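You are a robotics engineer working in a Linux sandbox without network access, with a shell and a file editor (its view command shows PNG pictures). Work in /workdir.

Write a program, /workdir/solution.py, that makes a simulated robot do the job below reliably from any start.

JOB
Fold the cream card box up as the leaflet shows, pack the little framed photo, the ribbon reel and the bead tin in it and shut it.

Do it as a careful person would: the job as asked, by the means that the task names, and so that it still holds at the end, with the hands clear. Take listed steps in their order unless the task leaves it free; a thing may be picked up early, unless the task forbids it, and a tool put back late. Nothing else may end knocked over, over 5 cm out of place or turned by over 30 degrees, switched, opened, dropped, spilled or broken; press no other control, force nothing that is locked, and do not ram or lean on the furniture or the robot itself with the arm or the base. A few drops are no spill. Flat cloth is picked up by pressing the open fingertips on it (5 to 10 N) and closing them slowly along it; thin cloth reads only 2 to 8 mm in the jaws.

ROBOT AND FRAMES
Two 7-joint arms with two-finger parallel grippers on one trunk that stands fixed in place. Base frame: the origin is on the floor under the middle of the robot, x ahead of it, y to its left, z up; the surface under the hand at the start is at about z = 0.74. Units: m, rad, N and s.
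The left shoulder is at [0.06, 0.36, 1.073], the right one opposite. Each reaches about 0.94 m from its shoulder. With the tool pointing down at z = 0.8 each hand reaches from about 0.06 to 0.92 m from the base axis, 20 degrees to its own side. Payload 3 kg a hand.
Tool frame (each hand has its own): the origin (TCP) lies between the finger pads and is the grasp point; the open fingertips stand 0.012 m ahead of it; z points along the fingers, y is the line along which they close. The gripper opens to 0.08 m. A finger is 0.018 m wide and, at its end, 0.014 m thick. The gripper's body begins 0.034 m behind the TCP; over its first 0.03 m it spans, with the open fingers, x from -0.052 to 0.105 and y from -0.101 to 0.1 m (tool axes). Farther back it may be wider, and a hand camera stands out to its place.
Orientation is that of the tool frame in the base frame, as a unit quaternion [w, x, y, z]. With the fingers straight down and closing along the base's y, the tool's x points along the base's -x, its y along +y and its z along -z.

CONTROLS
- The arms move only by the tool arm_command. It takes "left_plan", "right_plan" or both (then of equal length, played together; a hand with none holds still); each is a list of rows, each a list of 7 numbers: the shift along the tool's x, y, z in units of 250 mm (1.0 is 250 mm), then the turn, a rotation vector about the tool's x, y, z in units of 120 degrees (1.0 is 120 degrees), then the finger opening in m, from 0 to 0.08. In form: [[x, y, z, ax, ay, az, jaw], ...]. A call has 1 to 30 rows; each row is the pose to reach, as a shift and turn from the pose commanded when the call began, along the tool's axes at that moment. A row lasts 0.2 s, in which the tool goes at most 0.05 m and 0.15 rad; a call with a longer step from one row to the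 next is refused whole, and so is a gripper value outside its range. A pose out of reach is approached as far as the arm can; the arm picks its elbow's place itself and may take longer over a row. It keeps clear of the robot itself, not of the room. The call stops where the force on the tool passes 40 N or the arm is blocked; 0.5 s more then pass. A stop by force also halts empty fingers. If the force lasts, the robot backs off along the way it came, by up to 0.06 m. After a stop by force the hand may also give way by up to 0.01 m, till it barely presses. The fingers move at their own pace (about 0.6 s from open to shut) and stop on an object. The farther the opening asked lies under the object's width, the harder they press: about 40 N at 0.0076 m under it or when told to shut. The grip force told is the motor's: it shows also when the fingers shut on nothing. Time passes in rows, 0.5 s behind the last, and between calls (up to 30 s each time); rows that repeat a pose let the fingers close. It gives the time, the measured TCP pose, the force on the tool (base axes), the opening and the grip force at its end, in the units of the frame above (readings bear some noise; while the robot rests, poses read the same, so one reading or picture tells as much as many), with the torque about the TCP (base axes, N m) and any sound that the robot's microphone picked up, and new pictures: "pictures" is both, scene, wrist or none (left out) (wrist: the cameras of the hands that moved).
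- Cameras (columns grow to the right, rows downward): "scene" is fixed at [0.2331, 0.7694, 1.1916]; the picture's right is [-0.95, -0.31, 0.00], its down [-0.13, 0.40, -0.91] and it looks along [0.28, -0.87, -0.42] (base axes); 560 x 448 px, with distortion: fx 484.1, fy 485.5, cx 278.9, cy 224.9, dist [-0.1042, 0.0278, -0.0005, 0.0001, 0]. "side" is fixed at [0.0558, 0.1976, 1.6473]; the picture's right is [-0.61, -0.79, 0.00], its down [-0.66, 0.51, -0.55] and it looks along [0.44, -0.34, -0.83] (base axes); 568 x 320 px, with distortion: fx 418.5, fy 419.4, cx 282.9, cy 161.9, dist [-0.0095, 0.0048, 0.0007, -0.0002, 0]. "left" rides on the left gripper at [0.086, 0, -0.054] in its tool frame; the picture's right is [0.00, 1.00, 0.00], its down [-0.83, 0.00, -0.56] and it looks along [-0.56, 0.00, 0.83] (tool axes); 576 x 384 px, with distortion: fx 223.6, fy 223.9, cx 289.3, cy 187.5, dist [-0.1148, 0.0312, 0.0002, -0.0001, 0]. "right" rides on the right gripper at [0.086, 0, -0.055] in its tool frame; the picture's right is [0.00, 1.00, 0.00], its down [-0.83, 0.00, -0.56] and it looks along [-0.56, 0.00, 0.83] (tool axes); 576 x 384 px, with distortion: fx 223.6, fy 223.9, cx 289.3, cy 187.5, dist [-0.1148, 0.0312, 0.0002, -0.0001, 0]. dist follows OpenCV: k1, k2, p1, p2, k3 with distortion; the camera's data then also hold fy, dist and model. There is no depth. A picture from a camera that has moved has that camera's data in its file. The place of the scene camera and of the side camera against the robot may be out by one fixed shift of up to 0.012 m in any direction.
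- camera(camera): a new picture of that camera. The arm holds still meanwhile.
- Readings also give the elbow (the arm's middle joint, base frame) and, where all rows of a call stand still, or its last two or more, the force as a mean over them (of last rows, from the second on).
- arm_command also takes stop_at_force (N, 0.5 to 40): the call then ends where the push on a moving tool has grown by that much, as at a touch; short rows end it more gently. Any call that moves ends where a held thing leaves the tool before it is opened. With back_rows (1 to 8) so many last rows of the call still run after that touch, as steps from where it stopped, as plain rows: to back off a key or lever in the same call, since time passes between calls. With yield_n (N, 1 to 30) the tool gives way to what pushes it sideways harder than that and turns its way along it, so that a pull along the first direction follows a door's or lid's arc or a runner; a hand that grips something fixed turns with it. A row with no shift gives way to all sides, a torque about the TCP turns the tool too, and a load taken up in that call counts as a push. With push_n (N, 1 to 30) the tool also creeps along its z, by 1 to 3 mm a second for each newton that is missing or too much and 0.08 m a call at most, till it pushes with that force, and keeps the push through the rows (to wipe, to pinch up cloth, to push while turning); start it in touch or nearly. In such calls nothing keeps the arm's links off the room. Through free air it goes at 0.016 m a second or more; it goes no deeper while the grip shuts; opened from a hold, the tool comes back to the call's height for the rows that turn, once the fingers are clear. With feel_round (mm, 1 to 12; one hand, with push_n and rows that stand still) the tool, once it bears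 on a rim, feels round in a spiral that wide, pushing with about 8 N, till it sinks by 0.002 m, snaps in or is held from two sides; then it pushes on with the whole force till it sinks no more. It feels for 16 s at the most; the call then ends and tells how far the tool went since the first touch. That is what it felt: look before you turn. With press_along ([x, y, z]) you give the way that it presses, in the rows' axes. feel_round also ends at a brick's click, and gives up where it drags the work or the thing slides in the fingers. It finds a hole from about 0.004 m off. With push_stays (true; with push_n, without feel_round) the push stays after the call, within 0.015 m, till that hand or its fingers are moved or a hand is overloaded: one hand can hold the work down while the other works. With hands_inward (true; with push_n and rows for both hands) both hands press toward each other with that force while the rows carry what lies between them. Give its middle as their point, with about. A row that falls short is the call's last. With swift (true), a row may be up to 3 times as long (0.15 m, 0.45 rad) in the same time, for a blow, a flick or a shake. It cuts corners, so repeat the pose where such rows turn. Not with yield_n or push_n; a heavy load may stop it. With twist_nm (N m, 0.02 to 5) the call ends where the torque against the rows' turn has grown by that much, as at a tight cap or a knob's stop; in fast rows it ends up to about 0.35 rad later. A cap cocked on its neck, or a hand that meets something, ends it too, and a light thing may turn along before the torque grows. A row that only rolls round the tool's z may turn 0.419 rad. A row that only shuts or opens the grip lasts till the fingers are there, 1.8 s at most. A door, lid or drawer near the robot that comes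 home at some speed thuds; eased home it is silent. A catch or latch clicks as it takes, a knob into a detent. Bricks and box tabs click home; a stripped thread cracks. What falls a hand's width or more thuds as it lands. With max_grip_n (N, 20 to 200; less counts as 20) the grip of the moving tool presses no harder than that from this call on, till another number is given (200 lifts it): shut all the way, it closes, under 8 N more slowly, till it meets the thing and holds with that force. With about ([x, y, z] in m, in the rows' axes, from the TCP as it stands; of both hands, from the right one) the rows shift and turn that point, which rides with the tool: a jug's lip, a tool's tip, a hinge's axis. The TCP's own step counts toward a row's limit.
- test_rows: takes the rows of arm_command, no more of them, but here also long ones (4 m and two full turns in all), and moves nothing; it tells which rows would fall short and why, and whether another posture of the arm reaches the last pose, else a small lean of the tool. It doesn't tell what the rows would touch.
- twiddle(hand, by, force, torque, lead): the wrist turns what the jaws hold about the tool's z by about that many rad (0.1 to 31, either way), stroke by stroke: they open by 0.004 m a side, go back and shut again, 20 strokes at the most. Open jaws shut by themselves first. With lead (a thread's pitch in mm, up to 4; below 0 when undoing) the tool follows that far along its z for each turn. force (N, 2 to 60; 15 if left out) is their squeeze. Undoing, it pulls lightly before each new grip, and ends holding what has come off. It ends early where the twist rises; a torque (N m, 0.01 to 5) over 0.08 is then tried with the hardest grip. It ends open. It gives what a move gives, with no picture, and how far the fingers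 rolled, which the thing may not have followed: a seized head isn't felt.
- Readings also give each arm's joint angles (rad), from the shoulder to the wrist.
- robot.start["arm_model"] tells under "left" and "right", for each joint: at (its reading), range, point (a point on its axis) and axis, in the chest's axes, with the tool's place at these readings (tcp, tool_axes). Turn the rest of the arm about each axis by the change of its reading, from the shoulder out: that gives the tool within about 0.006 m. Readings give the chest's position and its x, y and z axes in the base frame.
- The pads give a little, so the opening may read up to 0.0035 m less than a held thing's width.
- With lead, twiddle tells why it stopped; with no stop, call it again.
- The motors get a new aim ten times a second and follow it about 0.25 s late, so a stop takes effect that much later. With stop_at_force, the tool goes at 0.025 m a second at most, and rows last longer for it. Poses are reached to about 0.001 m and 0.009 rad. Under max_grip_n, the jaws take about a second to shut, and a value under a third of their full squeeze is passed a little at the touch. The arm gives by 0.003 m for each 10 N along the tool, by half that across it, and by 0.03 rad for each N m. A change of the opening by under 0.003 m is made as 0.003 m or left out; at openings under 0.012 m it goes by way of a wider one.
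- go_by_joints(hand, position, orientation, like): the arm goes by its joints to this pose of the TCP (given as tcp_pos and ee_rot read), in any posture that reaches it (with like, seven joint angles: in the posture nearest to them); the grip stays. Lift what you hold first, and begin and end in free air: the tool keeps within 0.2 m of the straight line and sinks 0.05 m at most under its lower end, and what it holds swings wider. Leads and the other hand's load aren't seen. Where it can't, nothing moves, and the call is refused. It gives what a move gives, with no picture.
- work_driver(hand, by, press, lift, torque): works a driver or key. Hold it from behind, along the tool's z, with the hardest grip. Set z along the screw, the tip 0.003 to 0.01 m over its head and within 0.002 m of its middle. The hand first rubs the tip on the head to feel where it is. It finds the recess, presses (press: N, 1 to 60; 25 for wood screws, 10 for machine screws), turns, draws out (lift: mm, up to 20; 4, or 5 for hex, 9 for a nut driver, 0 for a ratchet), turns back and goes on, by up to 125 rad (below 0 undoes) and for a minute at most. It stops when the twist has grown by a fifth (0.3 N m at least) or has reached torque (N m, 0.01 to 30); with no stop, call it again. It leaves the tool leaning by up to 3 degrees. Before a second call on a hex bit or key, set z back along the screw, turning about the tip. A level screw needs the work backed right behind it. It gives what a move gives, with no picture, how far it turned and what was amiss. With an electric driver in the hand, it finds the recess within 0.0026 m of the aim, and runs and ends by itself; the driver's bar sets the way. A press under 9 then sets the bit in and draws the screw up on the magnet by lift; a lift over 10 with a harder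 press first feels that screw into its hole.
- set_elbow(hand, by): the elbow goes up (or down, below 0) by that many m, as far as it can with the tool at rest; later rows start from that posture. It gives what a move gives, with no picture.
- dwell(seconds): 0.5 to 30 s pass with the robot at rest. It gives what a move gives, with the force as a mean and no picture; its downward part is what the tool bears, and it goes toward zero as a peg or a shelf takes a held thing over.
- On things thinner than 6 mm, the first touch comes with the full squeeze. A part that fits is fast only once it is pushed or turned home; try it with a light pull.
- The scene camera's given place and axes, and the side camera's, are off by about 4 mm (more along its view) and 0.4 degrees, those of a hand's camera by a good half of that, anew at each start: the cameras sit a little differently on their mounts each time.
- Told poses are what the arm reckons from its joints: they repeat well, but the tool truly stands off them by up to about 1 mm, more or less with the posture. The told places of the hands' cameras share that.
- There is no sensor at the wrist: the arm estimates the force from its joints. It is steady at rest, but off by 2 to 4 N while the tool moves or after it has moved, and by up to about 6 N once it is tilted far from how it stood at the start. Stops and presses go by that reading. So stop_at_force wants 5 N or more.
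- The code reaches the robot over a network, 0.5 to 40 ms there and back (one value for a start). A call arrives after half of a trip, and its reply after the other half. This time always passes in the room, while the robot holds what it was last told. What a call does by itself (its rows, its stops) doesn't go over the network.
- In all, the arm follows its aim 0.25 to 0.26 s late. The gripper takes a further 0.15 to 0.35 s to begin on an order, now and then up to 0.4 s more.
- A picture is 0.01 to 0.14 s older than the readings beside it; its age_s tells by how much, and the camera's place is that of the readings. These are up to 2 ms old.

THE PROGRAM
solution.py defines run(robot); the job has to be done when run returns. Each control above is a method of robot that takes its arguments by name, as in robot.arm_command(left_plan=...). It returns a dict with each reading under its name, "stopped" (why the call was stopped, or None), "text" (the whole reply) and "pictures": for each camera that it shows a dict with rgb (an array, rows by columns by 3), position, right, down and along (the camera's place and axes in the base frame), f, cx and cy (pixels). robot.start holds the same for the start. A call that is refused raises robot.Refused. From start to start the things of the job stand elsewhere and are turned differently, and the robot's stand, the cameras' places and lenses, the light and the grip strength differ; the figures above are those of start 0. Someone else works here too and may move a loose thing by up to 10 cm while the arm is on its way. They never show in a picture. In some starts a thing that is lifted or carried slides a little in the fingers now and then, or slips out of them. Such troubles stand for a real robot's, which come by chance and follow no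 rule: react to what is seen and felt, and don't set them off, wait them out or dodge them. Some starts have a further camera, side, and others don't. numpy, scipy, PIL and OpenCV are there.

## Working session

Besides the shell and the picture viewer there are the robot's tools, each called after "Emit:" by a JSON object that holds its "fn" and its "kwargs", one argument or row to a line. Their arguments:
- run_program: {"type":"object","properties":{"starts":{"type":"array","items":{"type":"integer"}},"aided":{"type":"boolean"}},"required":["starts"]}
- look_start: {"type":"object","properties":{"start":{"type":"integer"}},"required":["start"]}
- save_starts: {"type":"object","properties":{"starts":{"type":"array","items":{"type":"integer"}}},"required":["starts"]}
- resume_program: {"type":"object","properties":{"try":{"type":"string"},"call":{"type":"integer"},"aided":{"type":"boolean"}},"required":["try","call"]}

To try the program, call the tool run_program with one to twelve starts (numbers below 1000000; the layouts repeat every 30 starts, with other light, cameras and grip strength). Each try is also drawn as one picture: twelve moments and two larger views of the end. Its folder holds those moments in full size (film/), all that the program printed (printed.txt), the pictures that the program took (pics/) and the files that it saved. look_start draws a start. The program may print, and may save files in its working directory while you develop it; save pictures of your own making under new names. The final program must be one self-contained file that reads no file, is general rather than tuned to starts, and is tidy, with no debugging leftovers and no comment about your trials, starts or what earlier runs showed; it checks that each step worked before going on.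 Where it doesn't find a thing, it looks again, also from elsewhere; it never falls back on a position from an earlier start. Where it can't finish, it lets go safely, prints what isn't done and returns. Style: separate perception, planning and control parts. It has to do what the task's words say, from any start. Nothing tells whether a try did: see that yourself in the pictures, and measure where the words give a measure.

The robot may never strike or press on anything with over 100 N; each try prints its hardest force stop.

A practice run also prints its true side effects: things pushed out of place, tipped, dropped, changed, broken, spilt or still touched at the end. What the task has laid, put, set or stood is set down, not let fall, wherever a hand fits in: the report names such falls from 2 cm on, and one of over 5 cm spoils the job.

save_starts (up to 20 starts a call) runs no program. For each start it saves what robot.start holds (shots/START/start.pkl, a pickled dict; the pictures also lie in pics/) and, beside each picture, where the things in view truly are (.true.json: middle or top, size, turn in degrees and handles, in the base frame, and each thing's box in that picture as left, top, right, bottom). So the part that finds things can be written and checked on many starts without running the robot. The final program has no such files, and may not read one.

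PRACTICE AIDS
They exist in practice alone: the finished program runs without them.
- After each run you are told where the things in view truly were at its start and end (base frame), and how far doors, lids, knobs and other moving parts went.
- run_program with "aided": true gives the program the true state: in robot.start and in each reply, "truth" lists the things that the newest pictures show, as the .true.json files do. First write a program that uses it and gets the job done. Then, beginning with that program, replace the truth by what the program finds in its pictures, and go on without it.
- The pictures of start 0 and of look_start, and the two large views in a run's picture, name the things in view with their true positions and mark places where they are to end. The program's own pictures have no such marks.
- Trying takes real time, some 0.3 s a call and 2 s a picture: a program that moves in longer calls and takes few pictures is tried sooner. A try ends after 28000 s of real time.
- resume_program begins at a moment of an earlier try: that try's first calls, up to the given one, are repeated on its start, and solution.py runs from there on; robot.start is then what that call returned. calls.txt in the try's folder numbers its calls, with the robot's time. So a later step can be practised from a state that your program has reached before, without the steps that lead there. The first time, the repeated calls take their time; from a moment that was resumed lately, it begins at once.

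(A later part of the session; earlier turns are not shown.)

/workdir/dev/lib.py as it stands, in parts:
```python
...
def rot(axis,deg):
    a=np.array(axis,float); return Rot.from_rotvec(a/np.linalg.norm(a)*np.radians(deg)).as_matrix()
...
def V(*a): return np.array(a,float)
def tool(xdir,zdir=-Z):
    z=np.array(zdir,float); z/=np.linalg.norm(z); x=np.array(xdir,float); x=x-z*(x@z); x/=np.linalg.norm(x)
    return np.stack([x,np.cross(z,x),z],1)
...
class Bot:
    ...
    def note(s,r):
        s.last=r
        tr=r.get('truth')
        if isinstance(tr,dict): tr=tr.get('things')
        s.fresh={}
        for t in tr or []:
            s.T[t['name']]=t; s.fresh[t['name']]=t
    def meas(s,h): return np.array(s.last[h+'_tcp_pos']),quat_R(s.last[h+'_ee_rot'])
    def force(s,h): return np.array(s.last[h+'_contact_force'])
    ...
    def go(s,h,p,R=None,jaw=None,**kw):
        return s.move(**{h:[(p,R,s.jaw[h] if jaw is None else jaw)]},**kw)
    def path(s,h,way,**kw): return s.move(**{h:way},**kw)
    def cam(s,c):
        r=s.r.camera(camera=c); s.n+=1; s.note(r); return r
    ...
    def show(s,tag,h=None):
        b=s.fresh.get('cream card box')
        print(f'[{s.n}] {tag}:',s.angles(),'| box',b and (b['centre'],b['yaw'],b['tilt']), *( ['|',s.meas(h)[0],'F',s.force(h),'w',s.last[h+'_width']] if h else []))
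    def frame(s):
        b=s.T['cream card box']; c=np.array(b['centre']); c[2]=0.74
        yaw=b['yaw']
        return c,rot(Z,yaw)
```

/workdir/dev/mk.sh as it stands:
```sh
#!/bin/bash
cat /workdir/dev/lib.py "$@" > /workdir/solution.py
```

Emit:
{"fn": "run_program", "kwargs": {
  "starts": [5],
  "aided": true
}}

```text
start 5: the program ran to its end; ended at 82 s after 68 calls; force stops 0; side effects: gb box is still touched; picture: runs/016_start5/film.png
truly, at the start (base frame, m): cream card box middle [0.512, -0.013, 0.741], turned -177.0 degrees; little framed photo middle [0.645, 0.23, 0.748], turned -71.0 degrees; cream card box inside top [0.512, -0.014, 0.743], turned -177.0 degrees; ribbon reel middle [0.509, 0.235, 0.749], turned -103.0 degrees; bead tin middle [0.553, -0.365, 0.749], turned -85.0 degrees; cream card box lid middle [0.521, -0.206, 0.741], turned to 0.0 degrees (shut 90.0, open 0.0); cream card box right lid wing middle [0.422, -0.213, 0.741], turned to 0.0 degrees (shut 90.0, open 0.0); cream card box back wall middle [0.516, -0.112, 0.741], turned to -0.0 degrees (shut 90.0, open 0.0); cream card box lid flap middle [0.525, -0.295, 0.741], turned to 0.0 degrees (shut 90.0, open 0.0); cream card box right back ear middle [0.408, -0.117, 0.741], turned to 0.0 degrees (shut 90.0, open 0.0); cream card box left front ear middle [0.616, 0.094, 0.741], turned to -0.0 degrees (shut 90.0, open 0.0); cream card box inner wall middle [0.504, 0.138, 0.741], turned to 0.0 degrees (shut 90.0, open 0.0); cream card box left lid wing middle [0.62, -0.204, 0.741], turned to 0.0 degrees (shut 90.0, open 0.0); cream card box wall top middle [0.506, 0.112, 0.741], turned to -0.0 degrees (shut 90.0, open 0.0); cream card box front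 wall middle [0.507, 0.086, 0.741], turned to -0.0 degrees (shut 90.0, open 0.0); cream card box left back ear middle [0.625, -0.106, 0.741], turned to 0.0 degrees (shut 90.0, open 0.0)
truly, at the end (base frame, m): cream card box middle [0.511, -0.012, 0.741], turned -176.0 degrees; little framed photo middle [0.645, 0.23, 0.748], turned -71.0 degrees; cream card box inside top [0.511, -0.013, 0.743], turned -176.0 degrees; ribbon reel middle [0.509, 0.235, 0.749], turned -103.0 degrees; bead tin middle [0.553, -0.365, 0.749], turned -85.0 degrees; cream card box back wall middle [0.518, -0.111, 0.741], turned to 0.2 degrees (shut 90.0, open 0.0); cream card box left front ear middle [0.613, 0.097, 0.742], turned to 0.0 degrees (shut 90.0, open 0.0); cream card box left side middle [0.62, -0.004, 0.741], turned to 0.1 degrees (shut 90.0, open 0.0); cream card box front wall middle [0.504, 0.088, 0.742], turned to -0.0 degrees (shut 90.0, open 0.0); cream card box left back ear middle [0.626, -0.103, 0.742], turned to 0.2 degrees (shut 90.0, open 0.0); cream card box right back ear middle [0.409, -0.117, 0.742], turned to 0.2 degrees (shut 90.0, open 0.0); cream card box right side middle [0.402, -0.019, 0.742], turned to 0.1 degrees (shut 90.0, open 0.0); cream card box wall top middle [0.503, 0.113, 0.742], turned to -0.0 degrees (shut 90.0, open 0.0); cream card box inner wall middle [0.501, 0.139, 0.742], turned to -0.0 degrees (shut 90.0, open 0.0); cream card box lid middle [0.524, -0.204, 0.742], turned to -0.1 degrees (shut 90.0, open 0.0); cream card box left lid wing middle [0.623, -0.201, 0.742], turned to -0.0 degrees (shut 90.0, open 0.0)
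truly, parts that move: cream card box lid turns from 90 (shut) to 0 (open) degrees: 0 at the start, -0.1 to 0 on the way, -0.1 at the end; cream card box right lid wing turns from 90 (shut) to 0 (open) degrees: 0 at the start, 0 to 0 on the way, -0 at the end; cream card box back wall turns from 90 (shut) to 0 (open) degrees: -0 at the start, -0 to 0.2 on the way, 0.2 at the end; cream card box lid flap turns from 90 (shut) to 0 (open) degrees: 0 at the start, 0 to 0 on the way, 0 at the end; cream card box right back ear turns from 90 (shut) to 0 (open) degrees: 0 at the start, 0 to 0.2 on the way, 0.2 at the end; cream card box left front ear turns from 90 (shut) to 0 (open) degrees: -0 at the start, -0 to -0 on the way, 0 at the end; cream card box inner wall turns from 90 (shut) to 0 (open) degrees: 0 at the start, 0 to 0 on the way, -0 at the end; cream card box left lid wing turns from 90 (shut) to 0 (open) degrees: 0 at the start, 0 to 0 on the way, -0 at the end
[4] hold:  | box ([0.512, -0.013, 0.741], -177.0, 0) | [ 0.5149 -0.0628  0.757 ] F [-8.5 -3.2 27.5] w 0.0699
pad 2.5 4 z0 0.7 [50.3  1.5] [44.8  2.9] [ 7.1 -0.4  0.1] -> [40.3 12.5] [-0.6 -0.2  1.1]  [ 0.512 -0.012] -177.0
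pad 2.5 6 z0 0.9 [50.1  1.8] [44.6  2.9] [ 7.6 -0.5 -0.1] -> [42.6 12.4] [10.1  0.6 -1.7] Ls=14.1 [ 0.511 -0.012] -177.0
pad 6 4 z0 1.3 [50.3  2.3] [44.7  3.8] [ 7.6 -2.8  0. ] -> [40.7 12.5] [-0.7 -0.4  1.8]  [ 0.511 -0.012] -177.0
outer 0 3 z0 0.8 [49.8  1.8] [45.1  2.5] [6.1 0.4 0.6] -> [44.  12.1] [ 6.4 -1.9 -2.3] Ls=13.2 [ 0.512 -0.012] -177.0
outer 0 5 z0 0.9 [49.4  2. ] [43.9  3.2] [10.3 -2.   0. ] -> [42.3 12. ] [ 8.1 -1.  -1.4] Ls=13.3 [ 0.511 -0.012] -176.0
outer -2 4 z0 0.5 [50.1  1.9] [45.8  3.4] [ 8.6 -1.8  0.6] -> [44.  12.4] [ 7.5 -0.2 -2.5] Ls=13.9 [ 0.511 -0.011] -176.0
outer 2 4 z0 1.2 [49.6  1.8] [45.1  2.7] [10.1 -2.4  1.3] -> [43.7 12.2] [ 8.4  0.9 -3.5] Ls=13.7 [ 0.511 -0.011] -176.0
pad 2.5 4 z0 0.9 [50.3  1.5] [45.1  2.7] [ 7.9 -0.7  1.2] -> [43.7 12.9] [ 7.3 -0.2 -0.3] Ls=14.8 [ 0.511 -0.012] -176.0
```

```bash
cd /workdir; cat > dev/s1.py <<'E'

def cs(a): a=np.radians(a); return np.cos(a),np.sin(a)
class Job:
    def __init__(j,robot):
        j.b=Bot(robot); j.F='left'; j.Bk='right'; j.upd()
    def upd(j):
        j.c,j.B=j.b.frame(); j.ex,j.ey=j.B[:,0],j.B[:,1]
    def W(j,x,y,z): return j.c+j.B@V(x,y,z)/1000
    def loc(j,h,pt=V(0,0,0)):
        p,R=j.b.meas(h); return (j.B.T@(p+R@pt-j.c)*1000).round(1)
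    def hold(j,h,x,y,R,jaw=0.06,n=28,z=14):
        b=j.b
        b.go(h,j.W(x,y,80),R,jaw,free=True)
        b.go(h,j.W(x,y,z+8),free=True)
        b.go(h,j.W(x,y,z),step=0.002)
        b.path(h,[b.cmd[h]]*4,push_n=n,push_stays=True,press_along=list(R.T@-Z))
    def up(j,h,dz=0.08,**kw): j.b.go(h,j.b.meas(h)[0]+V(0,0,dz),**kw)
    def lift_side(j,s,amax,d=4,y=-55):
        b=j.b; h=j.F
        R=tool(-j.ey); sg=np.sign(R[:,1]@(s*j.ex)); pt=V(0,-sg*0.013,0.012)
        def P(u,z): return (j.W(s*(86.5+u),y,z)-R@pt,R,0.0)
        def uz():
            q=j.loc(h,pt); return V(s*q[0]-86.5,q[2]).round(1)
        b.path(h,[P(14,70)],free=True)
        b.path(h,[P(14,8)],free=True)
        b.path(h,[P(14,1.5)],step=0.002); z0=uz()[1]-3
        b.path(h,[P(14,7+z0),P(50,7+z0),P(50,2+z0)],step=0.01); e=uz()-V(50,2+z0)
        z=z0+0.8-e[1]
        b.path(h,[P(50,z),P(45.5-d,z)],step=0.002); print('edge',z0,uz(),b.force(h))
        def arc(a):
            C,S=cs(a); r=45.5-d
            return P(r*C+0.8*S,z+0.8+r*S-0.8*C)
        for a0 in range(0,amax,20):
            b.path(h,[arc(a) for a in np.arange(a0+4,a0+21,4)]); b.show(f'a{a0+20} {uz()}',h)
        j.up(h,0.04); b.show('off')
    def grip_side(j,s,lean,amax,y=0,r=28):
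        b=j.b; h=j.F; j.upd()
        def P(a,jaw,r=r):
            C,S=cs(a); R=rot(j.ey,s*(90-a))@tool(-j.ey)
            return (j.W(s*(86.5+(r+12)*C),y,1.5+(r+12)*S),R,jaw)
        a=90-lean
        b.path(h,[P(a,0.05,80),P(a,0.05)],free=True); b.show('at',h)
        b.path(h,[P(a,0.0)]); b.show('grip',h)
        b.path(h,[P(t,0.0) for t in np.linspace(a,90,6)]); b.show('90',h)
        b.path(h,[P(t,0.0) for t in np.linspace(90,amax,5)]); b.show('max',h)
        b.path(h,[P(t,0.0) for t in np.linspace(amax,90,3)]); b.show('back',h)
        b.path(h,[P(90,0.03)]); b.show('open',h)
        b.path(h,[P(90,0.03,90)],free=True); b.show('up',h)
E
cat > dev/e3.py <<'E'
def run(robot):
    j=Job(robot); b=j.b
    for s,am in ((1,113),(-1,110)):
        j.upd()
        j.hold(j.Bk,-s*15,58,tool(j.ey,rot(j.ex,-22)@-Z))
        j.lift_side(s,80)
        j.up(j.Bk); b.go(j.Bk,j.W(0,220,150),free=True)
        j.grip_side(s,30,am)
    b.cam('scene')
E
dev/mk.sh dev/s1.py dev/e3.py
```

```text
(no output)
```

Emit:
{"fn": "run_program", "kwargs": {
  "starts": [5],
  "aided": true
}}

```text
start 5: the program ran to its end; ended at 74 s after 47 calls; force stops 0; side effects: none; picture: runs/017_start5/film.png
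truly, at the start (base frame, m): cream card box middle [0.512, -0.013, 0.741], turned -177.0 degrees; little framed photo middle [0.645, 0.23, 0.748], turned -71.0 degrees; cream card box inside top [0.512, -0.014, 0.743], turned -177.0 degrees; ribbon reel middle [0.509, 0.235, 0.749], turned -103.0 degrees; bead tin middle [0.553, -0.365, 0.749], turned -85.0 degrees; cream card box lid middle [0.521, -0.206, 0.741], turned to 0.0 degrees (shut 90.0, open 0.0); cream card box right lid wing middle [0.422, -0.213, 0.741], turned to 0.0 degrees (shut 90.0, open 0.0); cream card box back wall middle [0.516, -0.112, 0.741], turned to -0.0 degrees (shut 90.0, open 0.0); cream card box lid flap middle [0.525, -0.295, 0.741], turned to 0.0 degrees (shut 90.0, open 0.0); cream card box right back ear middle [0.408, -0.117, 0.741], turned to 0.0 degrees (shut 90.0, open 0.0); cream card box left front ear middle [0.616, 0.094, 0.741], turned to -0.0 degrees (shut 90.0, open 0.0); cream card box inner wall middle [0.504, 0.138, 0.741], turned to 0.0 degrees (shut 90.0, open 0.0); cream card box left lid wing middle [0.62, -0.204, 0.741], turned to 0.0 degrees (shut 90.0, open 0.0); cream card box wall top middle [0.506, 0.112, 0.741], turned to -0.0 degrees (shut 90.0, open 0.0); cream card box front wall middle [0.507, 0.086, 0.741], turned to -0.0 degrees (shut 90.0, open 0.0); cream card box left back ear middle [0.625, -0.106, 0.741], turned to 0.0 degrees (shut 90.0, open 0.0)
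truly, at the end (base frame, m): cream card box middle [0.471, -0.015, 0.741], turned -177.0 degrees; little framed photo middle [0.645, 0.23, 0.748], turned -71.0 degrees; cream card box inside top [0.471, -0.017, 0.743], turned -177.0 degrees; ribbon reel middle [0.509, 0.235, 0.749], turned -103.0 degrees; bead tin middle [0.553, -0.365, 0.749], turned -85.0 degrees; cream card box left side middle [0.576, -0.01, 0.753], turned to 31.3 degrees (shut 90.0, open 0.0); cream card box left back ear middle [0.581, -0.108, 0.753], turned to 0.1 degrees (shut 90.0, open 0.0); cream card box left front ear middle [0.571, 0.092, 0.753], turned to 0.0 degrees (shut 90.0, open 0.0); cream card box lid middle [0.48, -0.208, 0.742], turned to -0.1 degrees (shut 90.0, open 0.0); cream card box left lid wing middle [0.579, -0.206, 0.742], turned to 0.2 degrees (shut 90.0, open 0.0); cream card box lid flap middle [0.485, -0.298, 0.742], turned to 0.0 degrees (shut 90.0, open 0.0); cream card box front wall middle [0.466, 0.084, 0.742], turned to 0.1 degrees (shut 90.0, open 0.0); cream card box back wall middle [0.475, -0.114, 0.742], turned to 0.1 degrees (shut 90.0, open 0.0); cream card box wall top middle [0.464, 0.11, 0.742], turned to 0.0 degrees (shut 90.0, open 0.0); cream card box right lid wing middle [0.381, -0.216, 0.742], turned to 0.1 degrees (shut 90.0, open 0.0); cream card box inner wall middle [0.463, 0.135, 0.742], turned to -0.0 degrees (shut 90.0, open 0.0)
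truly, parts that move: cream card box lid turns from 90 (shut) to 0 (open) degrees: 0 at the start, -0.1 to 0 on the way, -0.1 at the end; cream card box right lid wing turns from 90 (shut) to 0 (open) degrees: 0 at the start, 0 to 0.1 on the way, 0.1 at the end; cream card box back wall turns from 90 (shut) to 0 (open) degrees: -0 at the start, -0 to 0.2 on the way, 0.1 at the end; cream card box lid flap turns from 90 (shut) to 0 (open) degrees: 0 at the start, 0 to 0 on the way, 0 at the end; cream card box right back ear turns from 90 (shut) to 0 (open) degrees: 0 at the start, 0 to 0.2 on the way, 0.2 at the end; cream card box left front ear turns from 90 (shut) to 0 (open) degrees: -0 at the start, -0 to -0 on the way, 0 at the end; cream card box inner wall turns from 90 (shut) to 0 (open) degrees: 0 at the start, 0 to 0 on the way, -0 at the end; cream card box left lid wing turns from 90 (shut) to 0 (open) degrees: 0 at the start, 0 to 0.2 on the way, 0.2 at the end
([0.513, -0.012, 0.741], -177.0, 0) | [0.3883 0.035  0.7891] F [-0.1 -0.9  1.2] w 0.0
[13] a80 [ 7.9 42.4]:  | box ([0.513, -0.012, 0.741], -177.0, 0) | [0.4019 0.036  0.7944] F [-0.3  0.4  0.7] w 0.0
[14] off:  | box ([0.513, -0.012, 0.741], -177.0, 0)
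[17] at:  | box ([0.513, -0.013, 0.741], -177.0, 0) | [ 0.4066 -0.019   0.7763] F [-0.2 -0.3  0.9] w 0.0499
[18] grip:  | box ([0.513, -0.013, 0.741], -177.0, 0) | [ 0.4071 -0.0185  0.7761] F [0.9 0.9 0.4] w 0.0
[19] 90:  | box ([0.513, -0.013, 0.741], -177.0, 0) | [ 0.4265 -0.0173  0.7807] F [-0.4 -1.3  0.7] w 0.0
[20] max:  | box ([0.513, -0.013, 0.741], -177.0, 0) | [ 0.442  -0.0171  0.7781] F [-0.2 -1.5  1.7] w 0.0
[21] back:  | box ([0.513, -0.013, 0.741], -177.0, 0) | [ 0.4273 -0.0166  0.7808] F [0.4 0.  1.3] w 0.0
[22] open:  | box ([0.513, -0.013, 0.741], -177.0, 0) | [ 0.427  -0.0174  0.7811] F [-0.1  0.7  0.8] w 0.03
[23] up:  | box ([0.513, -0.013, 0.741], -177.0, 0) | [ 0.427  -0.0174  0.8425] F [-0.5 -1.3  0.2] w 0.03
edge 0.8999999999999999 [45.   2.7] [7.6 1.3 0.3]
[33] a20 [42.2 15. ]: Ls=18.3 | box ([0.512, -0.012, 0.741], -177.0, 0) | [0.6514 0.0514 0.7671] F [ 8.1  1.3 -2. ] w 0.0
[34] a40 [35.3 29. ]: Ls=37.1 | box ([0.512, -0.012, 0.741], -177.0, 0) | [0.6446 0.0505 0.7811] F [ 5.9  2.5 -0.4] w 0.0
[35] a60 [23.5 39.5]: Ls=57.4 | box ([0.512, -0.012, 0.741], -177.0, 0) | [0.6328 0.0499 0.7916] F [6.3 2.  2.5] w 0.0
[36] a80 [10.4 45.3]: Ls=75.1 | box ([0.512, -0.012, 0.741], -177.0, 0) | [0.6198 0.0489 0.7974] F [5.4 2.2 4. ] w 0.0
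[37] off: Ls=34.8 | box ([0.512, -0.012, 0.741], -177.0, 0)
[40] at: Ls=34.8 | box ([0.512, -0.012, 0.741], -177.0, 0) | [ 0.6193 -0.0061  0.7753] F [-1.7 -0.7 -0.2] w 0.0497
[41] grip: Ls=37.5 | box ([0.495, -0.014, 0.741], -176.0, 0) | [ 0.6192 -0.0064  0.7764] F [-1.9 -0.2  3.2] w 0.0036
[42] 90: Ls=55.0 | box ([0.491, -0.014, 0.741], -177.0, 0) | [ 0.6016 -0.0078  0.7867] F [ 4.6 -0.2 10.5] w 0.0043
   ! 43 stopped in row 8 (left hand): the held thing left the tool; the commanded pose is now the measured one
[43] max: Ls=31.3 | box ([0.471, -0.015, 0.741], -177.0, 0) | [ 0.5876 -0.0075  0.779 ] F [ 0.6 -1.1  0.8] w 0.0
[44] back: Ls=31.3 | box ([0.471, -0.015, 0.741], -177.0, 0) | [ 0.5979 -0.0079  0.7812] F [-0.6 -1.9  0.3] w 0.0
[45] open: Ls=31.3 | box ([0.471, -0.015, 0.741], -177.0, 0) | [ 0.5981 -0.0075  0.7825] F [ 0.1  0.9 -0.9] w 0.03
[46] up: Ls=31.3 | box ([0.471, -0.015, 0.741], -177.0, 0) | [ 0.5971 -0.0073  0.8445] F [ 0.7 -1.5  1. ] w 0.03
```

```bash
cd /workdir; cat runs/017_start5/printed.txt | cut -c1-220
```

```text
edge 0.6000000000000001 [44.   0.8] [-5.8  0.7  2.2]
[10] a20 [40.  14.9]:  | box ([0.513, -0.012, 0.741], -177.0, 0) | [0.3698 0.0344 0.7669] F [ 0.1 -0.5  0.1] w 0.0
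[11] a40 [32.  27.6]:  | box ([0.513, -0.012, 0.741], -177.0, 0) | [0.3778 0.0348 0.7796] F [-0.5 -0.4  0.2] w 0.0
[12] a60 [21.6 37.1]:  | box ([0.513, -0.012, 0.741], -177.0, 0) | [0.3883 0.035  0.7891] F [-0.1 -0.9  1.2] w 0.0
[13] a80 [ 7.9 42.4]:  | box ([0.513, -0.012, 0.741], -177.0, 0) | [0.4019 0.036  0.7944] F [-0.3  0.4  0.7] w 0.0
[14] off:  | box ([0.513, -0.012, 0.741], -177.0, 0)
[17] at:  | box ([0.513, -0.013, 0.741], -177.0, 0) | [ 0.4066 -0.019   0.7763] F [-0.2 -0.3  0.9] w 0.0499
[18] grip:  | box ([0.513, -0.013, 0.741], -177.0, 0) | [ 0.4071 -0.0185  0.7761] F [0.9 0.9 0.4] w 0.0
[19] 90:  | box ([0.513, -0.013, 0.741], -177.0, 0) | [ 0.4265 -0.0173  0.7807] F [-0.4 -1.3  0.7] w 0.0
[20] max:  | box ([0.513, -0.013, 0.741], -177.0, 0) | [ 0.442  -0.0171  0.7781] F [-0.2 -1.5  1.7] w 0.0
[21] back:  | box ([0.513, -0.013, 0.741], -177.0, 0) | [ 0.4273 -0.0166  0.7808] F [0.4 0.  1.3] w 0.0
[22] open:  | box ([0.513, -0.013, 0.741], -177.0, 0) | [ 0.427  -0.0174  0.7811] F [-0.1  0.7  0.8] w 0.03
[23] up:  | box ([0.513, -0.013, 0.741], -177.0, 0) | [ 0.427  -0.0174  0.8425] F [-0.5 -1.3  0.2] w 0.03
edge 0.8999999999999999 [45.   2.7] [7.6 1.3 0.3]
[33] a20 [42.2 15. ]: Ls=18.3 | box ([0.512, -0.012, 0.741], -177.0, 0) | [0.6514 0.0514 0.7671] F [ 8.1  1.3 -2. ] w 0.0
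[34] a40 [35.3 29. ]: Ls=37.1 | box ([0.512, -0.012, 0.741], -177.0, 0) | [0.6446 0.0505 0.7811] F [ 5.9  2.5 -0.4] w 0.0
[35] a60 [23.5 39.5]: Ls=57.4 | box ([0.512, -0.012, 0.741], -177.0, 0) | [0.6328 0.0499 0.7916] F [6.3 2.  2.5] w 0.0
[36] a80 [10.4 45.3]: Ls=75.1 | box ([0.512, -0.012, 0.741], -177.0, 0) | [0.6198 0.0489 0.7974] F [5.4 2.2 4. ] w 0.0
[37] off: Ls=34.8 | box ([0.512, -0.012, 0.741], -177.0, 0)
[40] at: Ls=34.8 | box ([0.512, -0.012, 0.741], -177.0, 0) | [ 0.6193 -0.0061  0.7753] F [-1.7 -0.7 -0.2] w 0.0497
[41] grip: Ls=37.5 | box ([0.495, -0.014, 0.741], -176.0, 0) | [ 0.6192 -0.0064  0.7764] F [-1.9 -0.2  3.2] w 0.0036
[42] 90: Ls=55.0 | box ([0.491, -0.014, 0.741], -177.0, 0) | [ 0.6016 -0.0078  0.7867] F [ 4.6 -0.2 10.5] w 0.0043
   ! 43 stopped in row 8 (left hand): the held thing left the tool; the commanded pose is now the measured one
[43] max: Ls=31.3 | box ([0.471, -0.015, 0.741], -177.0, 0) | [ 0.5876 -0.0075  0.779 ] F [ 0.6 -1.1  0.8] w 0.0
[44] back: Ls=31.3 | box ([0.471, -0.015, 0.741], -177.0, 0) | [ 0.5979 -0.0079  0.7812] F [-0.6 -1.9  0.3] w 0.0
[45] open: Ls=31.3 | box ([0.471, -0.015, 0.741], -177.0, 0) | [ 0.5981 -0.0075  0.7825] F [ 0.1  0.9 -0.9] w 0.03
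[46] up: Ls=31.3 | box ([0.471, -0.015, 0.741], -177.0, 0) | [ 0.5971 -0.0073  0.8445] F [ 0.7 -1.5  1. ] w 0.03
```

```bash
cd /workdir; cat > dev/e3.py <<'E'
def run(robot):
    j=Job(robot); b=j.b; s=-1; h=j.F
    j.hold(j.Bk,-s*30,62,tool(j.ey,rot(j.ex,-22)@-Z))
    j.lift_side(s,80,d=5)
    j.upd(); y=-55
    R=tool(-j.ey); sg=np.sign(R[:,1]@(s*j.ex)); pt=V(0,-sg*0.013,0.012)
    def P(u,z): return (j.W(s*(86.5+u),y,z)-R@pt,R,0.0)
    def A(a,r=32):
        C,S=cs(a); return P(r*C+1.5*S+max(0,(105-a))*0.07,1.5+r*S-1.5*C)
    def ang(): return b.fresh.get('cream card box left side',{}).get('now')
    def still(t=0.6):
        r=robot.dwell(seconds=t); b.note(r); q=j.loc(h,pt); F=j.B.T@b.force(h)
        return f'{ang()} u={s*q[0]-86.5:.1f} z={q[2]:.1f} Fu={s*F[0]:.1f} Fz={F[2]:.1f}'
    def cyc(amax,hold):
        a0=ang()
        b.path(h,[A(a0-3,60),A(a0-12,50),A(a0-12)]); 
        b.path(h,[A(a) for a in np.linspace(a0-8,amax,10)]); print('at',amax,still())
        if hold: print('   held',hold,still(hold))
        b.path(h,[A(a) for a in np.linspace(amax,amax-15,3)]); print('   -15',still())
        b.path(h,[A(a) for a in np.linspace(amax-15,amax-30,3)]); print('   -30',still())
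        b.path(h,[A(a) for a in np.linspace(amax-30,a0-10,6)]+[A(a0-10,60)]); print('   rest',still()); print('   rest+5',still(5))
    cyc(90,0); cyc(90,0); cyc(90,20); cyc(120,0); cyc(150,0); cyc(165,0);cyc(165,10)
    b.cam('scene')
E
dev/mk.sh dev/s1.py dev/e3.py
```

```text
(no output)
```

Emit:
{"fn": "run_program", "kwargs": {
  "starts": [5],
  "aided": true
}}

```text
start 5: the program ran to its end; ended at 178 s after 87 calls; force stops 0; side effects: gb box is still touched; picture: runs/018_start5/film.png
truly, at the start (base frame, m): cream card box middle [0.512, -0.013, 0.741], turned -177.0 degrees; little framed photo middle [0.645, 0.23, 0.748], turned -71.0 degrees; cream card box inside top [0.512, -0.014, 0.743], turned -177.0 degrees; ribbon reel middle [0.509, 0.235, 0.749], turned -103.0 degrees; bead tin middle [0.553, -0.365, 0.749], turned -85.0 degrees; cream card box lid middle [0.521, -0.206, 0.741], turned to 0.0 degrees (shut 90.0, open 0.0); cream card box right lid wing middle [0.422, -0.213, 0.741], turned to 0.0 degrees (shut 90.0, open 0.0); cream card box back wall middle [0.516, -0.112, 0.741], turned to -0.0 degrees (shut 90.0, open 0.0); cream card box lid flap middle [0.525, -0.295, 0.741], turned to 0.0 degrees (shut 90.0, open 0.0); cream card box right back ear middle [0.408, -0.117, 0.741], turned to 0.0 degrees (shut 90.0, open 0.0); cream card box left front ear middle [0.616, 0.094, 0.741], turned to -0.0 degrees (shut 90.0, open 0.0); cream card box inner wall middle [0.504, 0.138, 0.741], turned to 0.0 degrees (shut 90.0, open 0.0); cream card box left lid wing middle [0.62, -0.204, 0.741], turned to 0.0 degrees (shut 90.0, open 0.0); cream card box wall top middle [0.506, 0.112, 0.741], turned to -0.0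 degrees (shut 90.0, open 0.0); cream card box front wall middle [0.507, 0.086, 0.741], turned to -0.0 degrees (shut 90.0, open 0.0); cream card box left back ear middle [0.625, -0.106, 0.741], turned to 0.0 degrees (shut 90.0, open 0.0)
truly, at the end (base frame, m): cream card box middle [0.512, -0.013, 0.741], turned -176.0 degrees; little framed photo middle [0.645, 0.23, 0.748], turned -71.0 degrees; cream card box inside top [0.512, -0.014, 0.743], turned -176.0 degrees; ribbon reel middle [0.509, 0.235, 0.749], turned -103.0 degrees; bead tin middle [0.553, -0.365, 0.749], turned -85.0 degrees; cream card box back wall middle [0.518, -0.112, 0.741], turned to 0.3 degrees (shut 90.0, open 0.0); cream card box left front ear middle [0.607, 0.091, 0.765], turned to -32.7 degrees (shut 90.0, open 0.0); cream card box left side middle [0.597, -0.007, 0.764], turned to 92.4 degrees (shut 90.0, open 0.0); cream card box right back ear middle [0.41, -0.118, 0.742], turned to 0.4 degrees (shut 90.0, open 0.0); cream card box right side middle [0.403, -0.019, 0.742], turned to 0.3 degrees (shut 90.0, open 0.0); cream card box left back ear middle [0.616, -0.101, 0.764], turned to -29.8 degrees (shut 90.0, open 0.0); cream card box lid middle [0.524, -0.205, 0.742], turned to -0.3 degrees (shut 90.0, open 0.0); cream card box front wall middle [0.506, 0.087, 0.742], turned to -0.0 degrees (shut 90.0, open 0.0); cream card box wall top middle [0.504, 0.112, 0.742], turned to -0.0 degrees (shut 90.0, open 0.0); cream card box right lid wing middle [0.426, -0.215, 0.742], turned to -0.0 degrees (shut 90.0, open 0.0); cream card box inner wall middle [0.503, 0.138, 0.742], turned to -0.0 degrees (shut 90.0, open 0.0)
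truly, parts that move: cream card box lid turns from 90 (shut) to 0 (open) degrees: 0 at the start, -0.3 to 0 on the way, -0.3 at the end; cream card box right lid wing turns from 90 (shut) to 0 (open) degrees: 0 at the start, 0 to 0 on the way, -0 at the end; cream card box back wall turns from 90 (shut) to 0 (open) degrees: -0 at the start, -0 to 0.3 on the way, 0.3 at the end; cream card box lid flap turns from 90 (shut) to 0 (open) degrees: 0 at the start, 0 to 0 on the way, 0 at the end; cream card box right back ear turns from 90 (shut) to 0 (open) degrees: 0 at the start, 0 to 0.4 on the way, 0.4 at the end; cream card box left front ear turns from 90 (shut) to 0 (open) degrees: -0 at the start, -59.1 to -0 on the way, -32.7 at the end; cream card box inner wall turns from 90 (shut) to 0 (open) degrees: 0 at the start, 0 to 0 on the way, -0 at the end; cream card box left lid wing turns from 90 (shut) to 0 (open) degrees: 0 at the start, 0 to 0 on the way, -0 at the end
edge 0.6000000000000001 [44.3  2.1] [ 8.9 -0.8  0.1]
[10] a20 [41.4 14.8]: Ls=17.2 | box ([0.511, -0.012, 0.742], -177.0, 0) | [0.6496 0.0516 0.7669] F [ 8.6  2.3 -2.6] w 0.0
[11] a40 [34.9 28.2]: Ls=36.9 | box ([0.511, -0.012, 0.741], -177.0, 0) | [0.6432 0.0511 0.7803] F [ 6.   1.3 -0.5] w 0.0
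[12] a60 [24.2 38.3]: Ls=55.8 | box ([0.511, -0.012, 0.741], -177.0, 0) | [0.6325 0.0504 0.7904] F [6.7 2.  3.8] w 0.0
[13] a80 [11.  44.8]: Ls=74.8 | box ([0.511, -0.012, 0.741], -177.0, 0) | [0.6193 0.0497 0.7969] F [4.7 2.1 4.2] w 0.0
[14] off: Ls=34.7 | box ([0.511, -0.012, 0.741], -177.0, 0)
at 90 87.6 u=2.8 z=33.5 Fu=3.3 Fz=-0.1
   -15 76.5 u=11.3 z=32.3 Fu=1.0 Fz=0.4
   -30 64.2 u=20.5 z=28.6 Fu=1.3 Fz=0.6
   rest 43.3 u=60.3 z=25.4 Fu=0.2 Fz=-0.1
   rest+5 43.3 u=60.3 z=25.4 Fu=-0.0 Fz=0.0
at 90 88.5 u=3.0 z=33.1 Fu=3.5 Fz=-2.6
   -15 76.7 u=11.7 z=31.7 Fu=0.4 Fz=-1.0
   -30 64.9 u=20.6 z=28.8 Fu=0.7 Fz=1.5
   rest 48.1 u=55.6 z=32.8 Fu=-0.2 Fz=0.6
   rest+5 48.1 u=55.6 z=32.7 Fu=-0.3 Fz=0.6
at 90 89.1 u=2.7 z=33.2 Fu=2.3 Fz=-2.8
   held 20 89.1 u=2.8 z=33.3 Fu=2.5 Fz=-2.3
   -15 77.6 u=11.7 z=32.0 Fu=1.4 Fz=0.3
   -30 66.8 u=19.8 z=29.1 Fu=1.0 Fz=-0.2
   rest 51.6 u=52.4 z=37.6 Fu=-1.4 Fz=1.4
   rest+5 51.6 u=52.4 z=37.5 Fu=-1.3 Fz=1.4
at 120 119.0 u=-13.2 z=30.3 Fu=5.0 Fz=-0.1
   -15 105.9 u=-6.4 z=33.2 Fu=2.1 Fz=1.0
   -30 89.7 u=2.7 z=33.7 Fu=1.8 Fz=2.6
   rest 63.0 u=49.7 z=40.3 Fu=0.3 Fz=-0.2
   rest+5 63.0 u=49.8 z=40.3 Fu=0.3 Fz=-0.2
at 150 140.1 u=-22.7 z=22.8 Fu=7.9 Fz=6.3
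   -15 134.5 u=-20.3 z=25.7 Fu=2.9 Fz=1.2
   -30 120.2 u=-14.0 z=30.4 Fu=1.9 Fz=2.2
   rest 76.4 u=40.9 z=48.1 Fu=-0.9 Fz=0.6
   rest+5 76.4 u=40.9 z=48.1 Fu=-0.9 Fz=0.5
at 165 147.1 u=-25.3 z=19.4 Fu=6.4 Fz=15.5
   -15 154.5 u=-27.7 z=15.9 Fu=9.7 Fz=11.7
   -30 151.1 u=-26.3 z=18.3 Fu=3.4 Fz=4.8
   rest 88.4 u=26.5 z=53.2 Fu=1.4 Fz=1.1
   rest+5 88.4 u=26.5 z=53.2 Fu=1.4 Fz=1.2
at 165 154.5 u=-27.1 z=15.7 Fu=9.2 Fz=12.3
   held 10 154.6 u=-27.5 z=15.7 Fu=8.2 Fz=12.6
   -15 150.9 u=-26.1 z=18.1 Fu=6.4 Fz=2.8
   -30 140.7 u=-22.5 z=23.2 Fu=0.8 Fz=2.7
   rest 92.4 u=13.4 z=57.7 Fu=-0.4 Fz=-0.2
   rest+5 92.4 u=13.5 z=57.7 Fu=-0.4 Fz=-0.1
```

```bash
cd /workdir; cat runs/018_start5/printed.txt | cut -c1-220 | head -14
```

```text
edge 0.6000000000000001 [44.3  2.1] [ 8.9 -0.8  0.1]
[10] a20 [41.4 14.8]: Ls=17.2 | box ([0.511, -0.012, 0.742], -177.0, 0) | [0.6496 0.0516 0.7669] F [ 8.6  2.3 -2.6] w 0.0
[11] a40 [34.9 28.2]: Ls=36.9 | box ([0.511, -0.012, 0.741], -177.0, 0) | [0.6432 0.0511 0.7803] F [ 6.   1.3 -0.5] w 0.0
[12] a60 [24.2 38.3]: Ls=55.8 | box ([0.511, -0.012, 0.741], -177.0, 0) | [0.6325 0.0504 0.7904] F [6.7 2.  3.8] w 0.0
[13] a80 [11.  44.8]: Ls=74.8 | box ([0.511, -0.012, 0.741], -177.0, 0) | [0.6193 0.0497 0.7969] F [4.7 2.1 4.2] w 0.0
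[14] off: Ls=34.7 | box ([0.511, -0.012, 0.741], -177.0, 0)
at 90 87.6 u=2.8 z=33.5 Fu=3.3 Fz=-0.1
   -15 76.5 u=11.3 z=32.3 Fu=1.0 Fz=0.4
   -30 64.2 u=20.5 z=28.6 Fu=1.3 Fz=0.6
   rest 43.3 u=60.3 z=25.4 Fu=0.2 Fz=-0.1
   rest+5 43.3 u=60.3 z=25.4 Fu=-0.0 Fz=0.0
at 90 88.5 u=3.0 z=33.1 Fu=3.5 Fz=-2.6
   -15 76.7 u=11.7 z=31.7 Fu=0.4 Fz=-1.0
   -30 64.9 u=20.6 z=28.8 Fu=0.7 Fz=1.5
```

```bash
cd /workdir; cat > dev/s1.py <<'E'

def cs(a): a=np.radians(a); return np.cos(a),np.sin(a)
class Job:
    def __init__(j,robot):
        j.b=Bot(robot); j.r=robot
        if 'cream card box' not in j.b.T: j.b.cam('side')
        j.upd()
        j.F,j.Bk=('left','right') if j.ey[1]<0 else ('right','left')
        j.near=1 if j.ex[0]<0 else -1
    def upd(j):
        j.c,j.B=j.b.frame(); j.ex,j.ey=j.B[:,0],j.B[:,1]
    def ang(j,name): return j.b.T['cream card box '+name]['now']
    def W(j,x,y,z): return j.c+j.B@V(x,y,z)/1000
    def loc(j,h,pt=V(0,0,0)):
        p,R=j.b.meas(h); return (j.B.T@(p+R@pt-j.c)*1000).round(1)
    def out(j,h): return -j.ey if h==j.F else j.ey
    def travel(j,h,p,R,jaw,z=0.87):
        b=j.b; p0,R0=b.cmd[h]; z=max(z,p[2])
        way=[(V(p0[0],p0[1],z),R0,b.jaw[h])] if p0[2]<z-0.005 else []
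        b.path(h,way+[(V(p[0],p[1],z),R,jaw),(p,R,jaw)],free=True)
    def hold(j,h,x,y,lean=20,jaw=0.06,n=28):
        b=j.b; o=j.out(h); R=rot(np.cross(Z,o),lean)@tool(o)
        pt=V(0.0087 if lean else 0,0,0.012)
        P=lambda z: j.W(x,y,z)-R@pt
        j.travel(h,P(9),R,jaw)
        b.go(h,P(1),step=0.002)
        b.path(h,[b.cmd[h]]*4,push_n=n,push_stays=True,press_along=list(R.T@-Z))
    def up(j,h,dz=0.08,**kw): j.b.go(h,j.b.meas(h)[0]+V(0,0,dz),**kw)
    def park(j,h):
        R=tool(j.out(h)); j.travel(h,j.W(0,-200 if h==j.F else 280,160),R,0.0,z=0.9)
    def plane(j,h,O,e,cam,jaw=0.0):
        """2-D frame (u along e, z up) at box point O for the outer face of the leading finger"""
        e=j.B@V(*e); R=tool(cam); sg=np.sign(R[:,1]@e); O=j.W(*O)
        def pt(jaw): return V(0,-sg*(0.013+jaw/2),0.012)
        def P(u,z,jaw=jaw): return (O+(e*u+Z*z)/1000-R@pt(jaw),R,jaw)
        def uz():
            p,Rm=j.b.meas(h); q=(p+Rm@pt(j.b.jaw[h])-O)*1000; return V(q@e,q[2]).round(1)
        return P,uz
    def engage(j,h,P,uz,L,D=4.5):
        """finger against the flat panel's edge; returns edge position and commanded height"""
        b=j.b
        j.travel(h,*P(L-32,9))
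        b.path(h,[P(L-32,1.5)],step=0.002); z0=uz()[1]-3
        b.path(h,[P(L-32,7+z0),P(L+4.5,7+z0),P(L+4.5,2+z0)],step=0.012); e=uz()-V(L+4.5,2+z0)
        z=z0+0.8-e[1]
        b.path(h,[P(L+4.5,z),P(L-4,z)],step=0.002); q=uz()
        print('  edge',z0.round(1),q,b.force(h))
        return q[0],z
    def fold(j,h,O,e,cam,L,peaks,D=4.5,r=32):
        b=j.b; P,uz=j.plane(h,O,e,cam)
        u0,z=j.engage(h,P,uz,L)
        du=u0+1-L
        def arc(a):
            C,S=cs(a); rr=L-1-D*np.interp(a,[20,60],[1,0.6])
            return P(du+rr*C+0.8*S,z+0.8+rr*S-0.8*C)
        b.path(h,[arc(a) for a in np.arange(0,81,5)]); b.show(f'lift {uz()}',h)
        def A(a,r=r):
            C,S=cs(a); return P(du+r*C+1.5*S+max(0,(105-a))*0.07,1.5+r*S-1.5*C)
        way=[P(du+10,L+14),P(du+L+8,L),P(du+L+8,10),A(25)]; a0=25
        for pk in peaks:
            way+=[A(a) for a in np.linspace(a0,pk,int((pk-a0)/9)+2)[1:]]+[A(pk)]
            a0=pk*0.42
            way+=[A(a) for a in np.linspace(pk,a0,6)[1:]]
        b.path(h,way+[A(a0,L+20)]); b.show('folded',h)
    def side(j,s,peaks=(122,122)):
        j.upd(); j.hold(j.Bk,-s*30,55)
        j.fold(j.F,(s*86.5,-55,0),(s,0,0),j.out(j.F),45.5,peaks)
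    def ear(j,h,s,t,peak=150,r=36):
        b=j.b; j.upd()
        C,S=cs(j.ang('right side' if s>0 else 'left side'))
        es=V(s*C,0,S); ns=V(-s*S,0,C); ty=V(0,t,0); H=V(s*86.5,t*73.2,1.5)+18*es
        R=tool(j.out(h))
        def A(a,r=r,gap=0,dz=0):
            c,sn=cs(a); d=ty*c+ns*sn; m=ty*sn-ns*c
            mh=m*V(1,1,0); mh/=np.linalg.norm(mh)
            q=H+d*r+mh*(1.5+gap+0.8*(13*abs(mh[0])+8.7*abs(mh[1])))
            return (j.W(q[0],q[1],q[2]+12+dz),R,0.0)
        j.travel(h,*A(0,gap=22))
        b.path(h,[A(a) for a in np.linspace(0,peak,13)]+[A(peak)]); b.show('ear',h)
        b.path(h,[A(a) for a in np.linspace(peak,55,6)]+[A(55,dz=60)]); b.show('ear off')
E
cat > dev/e3.py <<'E'
def run(robot):
    j=Job(robot); b=j.b
    j.side(j.near); j.side(-j.near)
    j.upd(); j.hold(j.Bk,0,190,lean=0,n=12)
    for s in (1,-1): j.ear(j.F,s,-1)
    j.upd(); j.hold(j.F,0,-150,lean=0,n=12)
    for s in (1,-1): j.ear(j.Bk,s,1)
    j.park(j.F); j.park(j.Bk)
    b.cam('scene'); b.show('end'); b.cam('side'); b.show('end')
E
dev/mk.sh dev/s1.py dev/e3.py
```

```text
(no output)
```

Emit:
{"fn": "run_program", "kwargs": {
  "starts": [5],
  "aided": true
}}

```text
start 5: the program ran to its end; ended at 86 s after 41 calls; force stops 2, the hardest at 40 N; side effects: none; picture: runs/019_start5/film.png
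truly, at the start (base frame, m): cream card box middle [0.512, -0.013, 0.741], turned -177.0 degrees; little framed photo middle [0.645, 0.23, 0.748], turned -71.0 degrees; cream card box inside top [0.512, -0.014, 0.743], turned -177.0 degrees; ribbon reel middle [0.509, 0.235, 0.749], turned -103.0 degrees; bead tin middle [0.553, -0.365, 0.749], turned -85.0 degrees; cream card box lid middle [0.521, -0.206, 0.741], turned to 0.0 degrees (shut 90.0, open 0.0); cream card box right lid wing middle [0.422, -0.213, 0.741], turned to 0.0 degrees (shut 90.0, open 0.0); cream card box back wall middle [0.516, -0.112, 0.741], turned to -0.0 degrees (shut 90.0, open 0.0); cream card box lid flap middle [0.525, -0.295, 0.741], turned to 0.0 degrees (shut 90.0, open 0.0); cream card box right back ear middle [0.408, -0.117, 0.741], turned to 0.0 degrees (shut 90.0, open 0.0); cream card box left front ear middle [0.616, 0.094, 0.741], turned to -0.0 degrees (shut 90.0, open 0.0); cream card box inner wall middle [0.504, 0.138, 0.741], turned to 0.0 degrees (shut 90.0, open 0.0); cream card box left lid wing middle [0.62, -0.204, 0.741], turned to 0.0 degrees (shut 90.0, open 0.0); cream card box wall top middle [0.506, 0.112, 0.741], turned to -0.0 degrees (shut 90.0, open 0.0); cream card box front wall middle [0.507, 0.086, 0.741], turned to -0.0 degrees (shut 90.0, open 0.0); cream card box left back ear middle [0.625, -0.106, 0.741], turned to 0.0 degrees (shut 90.0, open 0.0)
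truly, at the end (base frame, m): cream card box middle [0.529, 0.019, 0.742], turned 179.0 degrees; little framed photo middle [0.645, 0.23, 0.748], turned -71.0 degrees; cream card box inside top [0.529, 0.018, 0.743], turned 179.0 degrees; ribbon reel middle [0.509, 0.235, 0.749], turned -103.0 degrees; bead tin middle [0.553, -0.365, 0.749], turned -85.0 degrees; cream card box lid flap middle [0.523, -0.264, 0.742], turned to 0.4 degrees (shut 90.0, open 0.0); cream card box inner wall middle [0.532, 0.17, 0.742], turned to 0.1 degrees (shut 90.0, open 0.0); cream card box wall top middle [0.532, 0.144, 0.742], turned to 0.1 degrees (shut 90.0, open 0.0); cream card box lid middle [0.525, -0.174, 0.742], turned to -0.0 degrees (shut 90.0, open 0.0); cream card box front wall middle [0.531, 0.118, 0.742], turned to -0.0 degrees (shut 90.0, open 0.0); cream card box right front ear middle [0.457, 0.098, 0.775], turned to 82.4 degrees (shut 90.0, open 0.0); cream card box left lid wing middle [0.624, -0.179, 0.742], turned to 1.4 degrees (shut 90.0, open 0.0); cream card box right lid wing middle [0.425, -0.175, 0.742], turned to 0.7 degrees (shut 90.0, open 0.0); cream card box left front ear middle [0.64, 0.119, 0.742], turned to 0.7 degrees (shut 90.0, open 0.0); cream card box back wall middle [0.527, -0.08, 0.742], turned to 0.0 degrees (shut 90.0, open 0.0); cream card box right back ear middle [0.445, -0.069, 0.771], turned to 48.5 degrees (shut 90.0, open 0.0)
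truly, parts that move: cream card box lid turns from 90 (shut) to 0 (open) degrees: 0 at the start, -0.1 to 0.9 on the way, -0 at the end; cream card box right lid wing turns from 90 (shut) to 0 (open) degrees: 0 at the start, 0 to 0.7 on the way, 0.7 at the end; cream card box back wall turns from 90 (shut) to 0 (open) degrees: -0 at the start, -1.1 to 0.2 on the way, 0 at the end; cream card box lid flap turns from 90 (shut) to 0 (open) degrees: 0 at the start, 0 to 0.4 on the way, 0.4 at the end; cream card box right back ear turns from 90 (shut) to 0 (open) degrees: 0 at the start, 0 to 81 on the way, 48.5 at the end; cream card box left front ear turns from 90 (shut) to 0 (open) degrees: -0 at the start, -0 to 0.7 on the way, 0.7 at the end; cream card box inner wall turns from 90 (shut) to 0 (open) degrees: 0 at the start, 0 to 0.3 on the way, 0.1 at the end; cream card box left lid wing turns from 90 (shut) to 0 (open) degrees: 0 at the start, 0 to 1.5 on the way, 1.4 at the end
 -0.4  0.1] w 0.0
   ! 11 stopped in row 8 (right hand): the force on the tool passed its limit at 40 N (the readings are from after the stop); the commanded pose is now the measured one
   ! 14 left hand out of reach, approached as far as the arm can: row 1 (row 1: the arm would meet the other arm; short by 0.033 m and 0.0 rad)
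   ! 15 left hand out of reach, approached as far as the arm can: row 2 (row 2: the arm would meet the other arm; short by 0.003 m and 0.0 rad)
   ! 16 left hand out of reach, approached as far as the arm can: row 1 (row 1: the arm would meet the other arm; short by 0.012 m and 0.0 rad)
   ! 17 left hand out of reach, approached as far as the arm can: row 2 (row 2: the arm would meet the other arm; short by 0.004 m and 0.0 rad)
  edge 48.4 [-247.1   51.4] [0.4 0.3 0.6]
[18] lift [-282.8   89.7]: Rs=58.9 LBe=0.9 F=0.9 | box ([0.514, -0.013, 0.741], -178.0, 0) | [0.3289 0.0358 0.8417] F [-0.1 -0.7  1.5] w 0.0
   ! 19 left hand out of reach, approached as far as the arm can: row 3 (row 3: the arm would meet the other arm; short by 0.004 m and 0.0 rad)
[19] folded: Rs=58.9 LBe=0.9 F=0.9 | box ([0.514, -0.013, 0.741], -178.0, 0) | [0.3699 0.0375 0.7986] F [-0.3  0.1  1.3] w 0.0
[24] ear: Rs=55.1 RFe=159.8 F=0.8 Rw=0.7 Lw=1.5 | box ([0.518, -0.014, 0.741], -178.0, 0) | [0.4433 0.0335 0.7786] F [ 0.9 -0.3  0.6] w 0.0
[25] ear off: Rs=51.9 RFe=82.9 F=0.8 Rw=0.7 Lw=1.4 | box ([0.518, -0.014, 0.742], -178.0, 0)
[27] ear: LBe=0.9 F=0.7 B=-0.8 L=0.6 Rw=0.7 Lw=1.4 | box ([0.517, -0.014, 0.742], -178.0, 0) | [0.6199 0.0393 0.7712] F [-0.2 -0.4  0.7] w 0.0
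[28] ear off: LBe=0.9 F=0.7 B=-0.8 L=0.6 Rw=0.7 Lw=1.4 | box ([0.517, -0.014, 0.742], -178.0, 0)
   ! 33 stopped in row 13 (left hand): the force on the tool passed its limit at 40 N (the readings are from after the stop); the commanded pose is now the measured one
[33] ear: Rs=66.0 RFe=82.5 LFe=0.7 RBe=81.0 Rw=0.7 | box ([0.532, 0.011, 0.742], -180.0, 0) | [ 0.4494 -0.0804  0.7837] F [-1.2  0.3 -0.7] w 0.0
[34] ear off: Rs=59.2 RFe=82.4 LFe=0.7 RBe=48.6 Rw=0.7 | box ([0.535, 0.018, 0.742], 180.0, 0)
[36] ear: Rs=59.1 RFe=82.4 LFe=0.7 Lw=1.4 | box ([0.529, 0.019, 0.742], 179.0, 0) | [ 0.6389 -0.0329  0.7706] F [-1.3 -0.8  0.2] w 0.0
[37] ear off: Rs=59.1 RFe=82.4 LFe=0.7 Lw=1.4 | box ([0.529, 0.019, 0.742], 179.0, 0)
[40] end: RFe=82.4 LFe=0.7 RBe=48.5 Rw=0.7 Lw=1.4 | box ([0.529, 0.019, 0.742], 179.0, 0)
[41] end: RFe=82.4 LFe=0.7 RBe=48.5 Rw=0.7 Lw=1.4 | box ([0.529, 0.019, 0.742], 179.0, 0)
```

```bash
cd /workdir; cat runs/019_start5/printed.txt | cut -c1-220 | head -14
```

```text
  edge 0.8 [43.9  1. ] [-4.9  0.9  2.5]
[8] lift [ 8.6 44.9]: Rs=73.9 | box ([0.514, -0.013, 0.741], -178.0, 0) | [0.4012 0.037  0.7969] F [-5.6  0.5  4.5] w 0.0
[10] folded: Rs=59.0 | box ([0.514, -0.013, 0.741], -178.0, 0) | [0.3646 0.0345 0.8039] F [-0.4 -0.4  0.1] w 0.0
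   ! 11 stopped in row 8 (right hand): the force on the tool passed its limit at 40 N (the readings are from after the stop); the commanded pose is now the measured one
   ! 14 left hand out of reach, approached as far as the arm can: row 1 (row 1: the arm would meet the other arm; short by 0.033 m and 0.0 rad)
   ! 15 left hand out of reach, approached as far as the arm can: row 2 (row 2: the arm would meet the other arm; short by 0.003 m and 0.0 rad)
   ! 16 left hand out of reach, approached as far as the arm can: row 1 (row 1: the arm would meet the other arm; short by 0.012 m and 0.0 rad)
   ! 17 left hand out of reach, approached as far as the arm can: row 2 (row 2: the arm would meet the other arm; short by 0.004 m and 0.0 rad)
  edge 48.4 [-247.1   51.4] [0.4 0.3 0.6]
[18] lift [-282.8   89.7]: Rs=58.9 LBe=0.9 F=0.9 | box ([0.514, -0.013, 0.741], -178.0, 0) | [0.3289 0.0358 0.8417] F [-0.1 -0.7  1.5] w 0.0
   ! 19 left hand out of reach, approached as far as the arm can: row 3 (row 3: the arm would meet the other arm; short by 0.004 m and 0.0 rad)
[19] folded: Rs=58.9 LBe=0.9 F=0.9 | box ([0.514, -0.013, 0.741], -178.0, 0) | [0.3699 0.0375 0.7986] F [-0.3  0.1  1.3] w 0.0
[24] ear: Rs=55.1 RFe=159.8 F=0.8 Rw=0.7 Lw=1.5 | box ([0.518, -0.014, 0.741], -178.0, 0) | [0.4433 0.0335 0.7786] F [ 0.9 -0.3  0.6] w 0.0
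[25] ear off: Rs=51.9 RFe=82.9 F=0.8 Rw=0.7 Lw=1.4 | box ([0.518, -0.014, 0.742], -178.0, 0)
```

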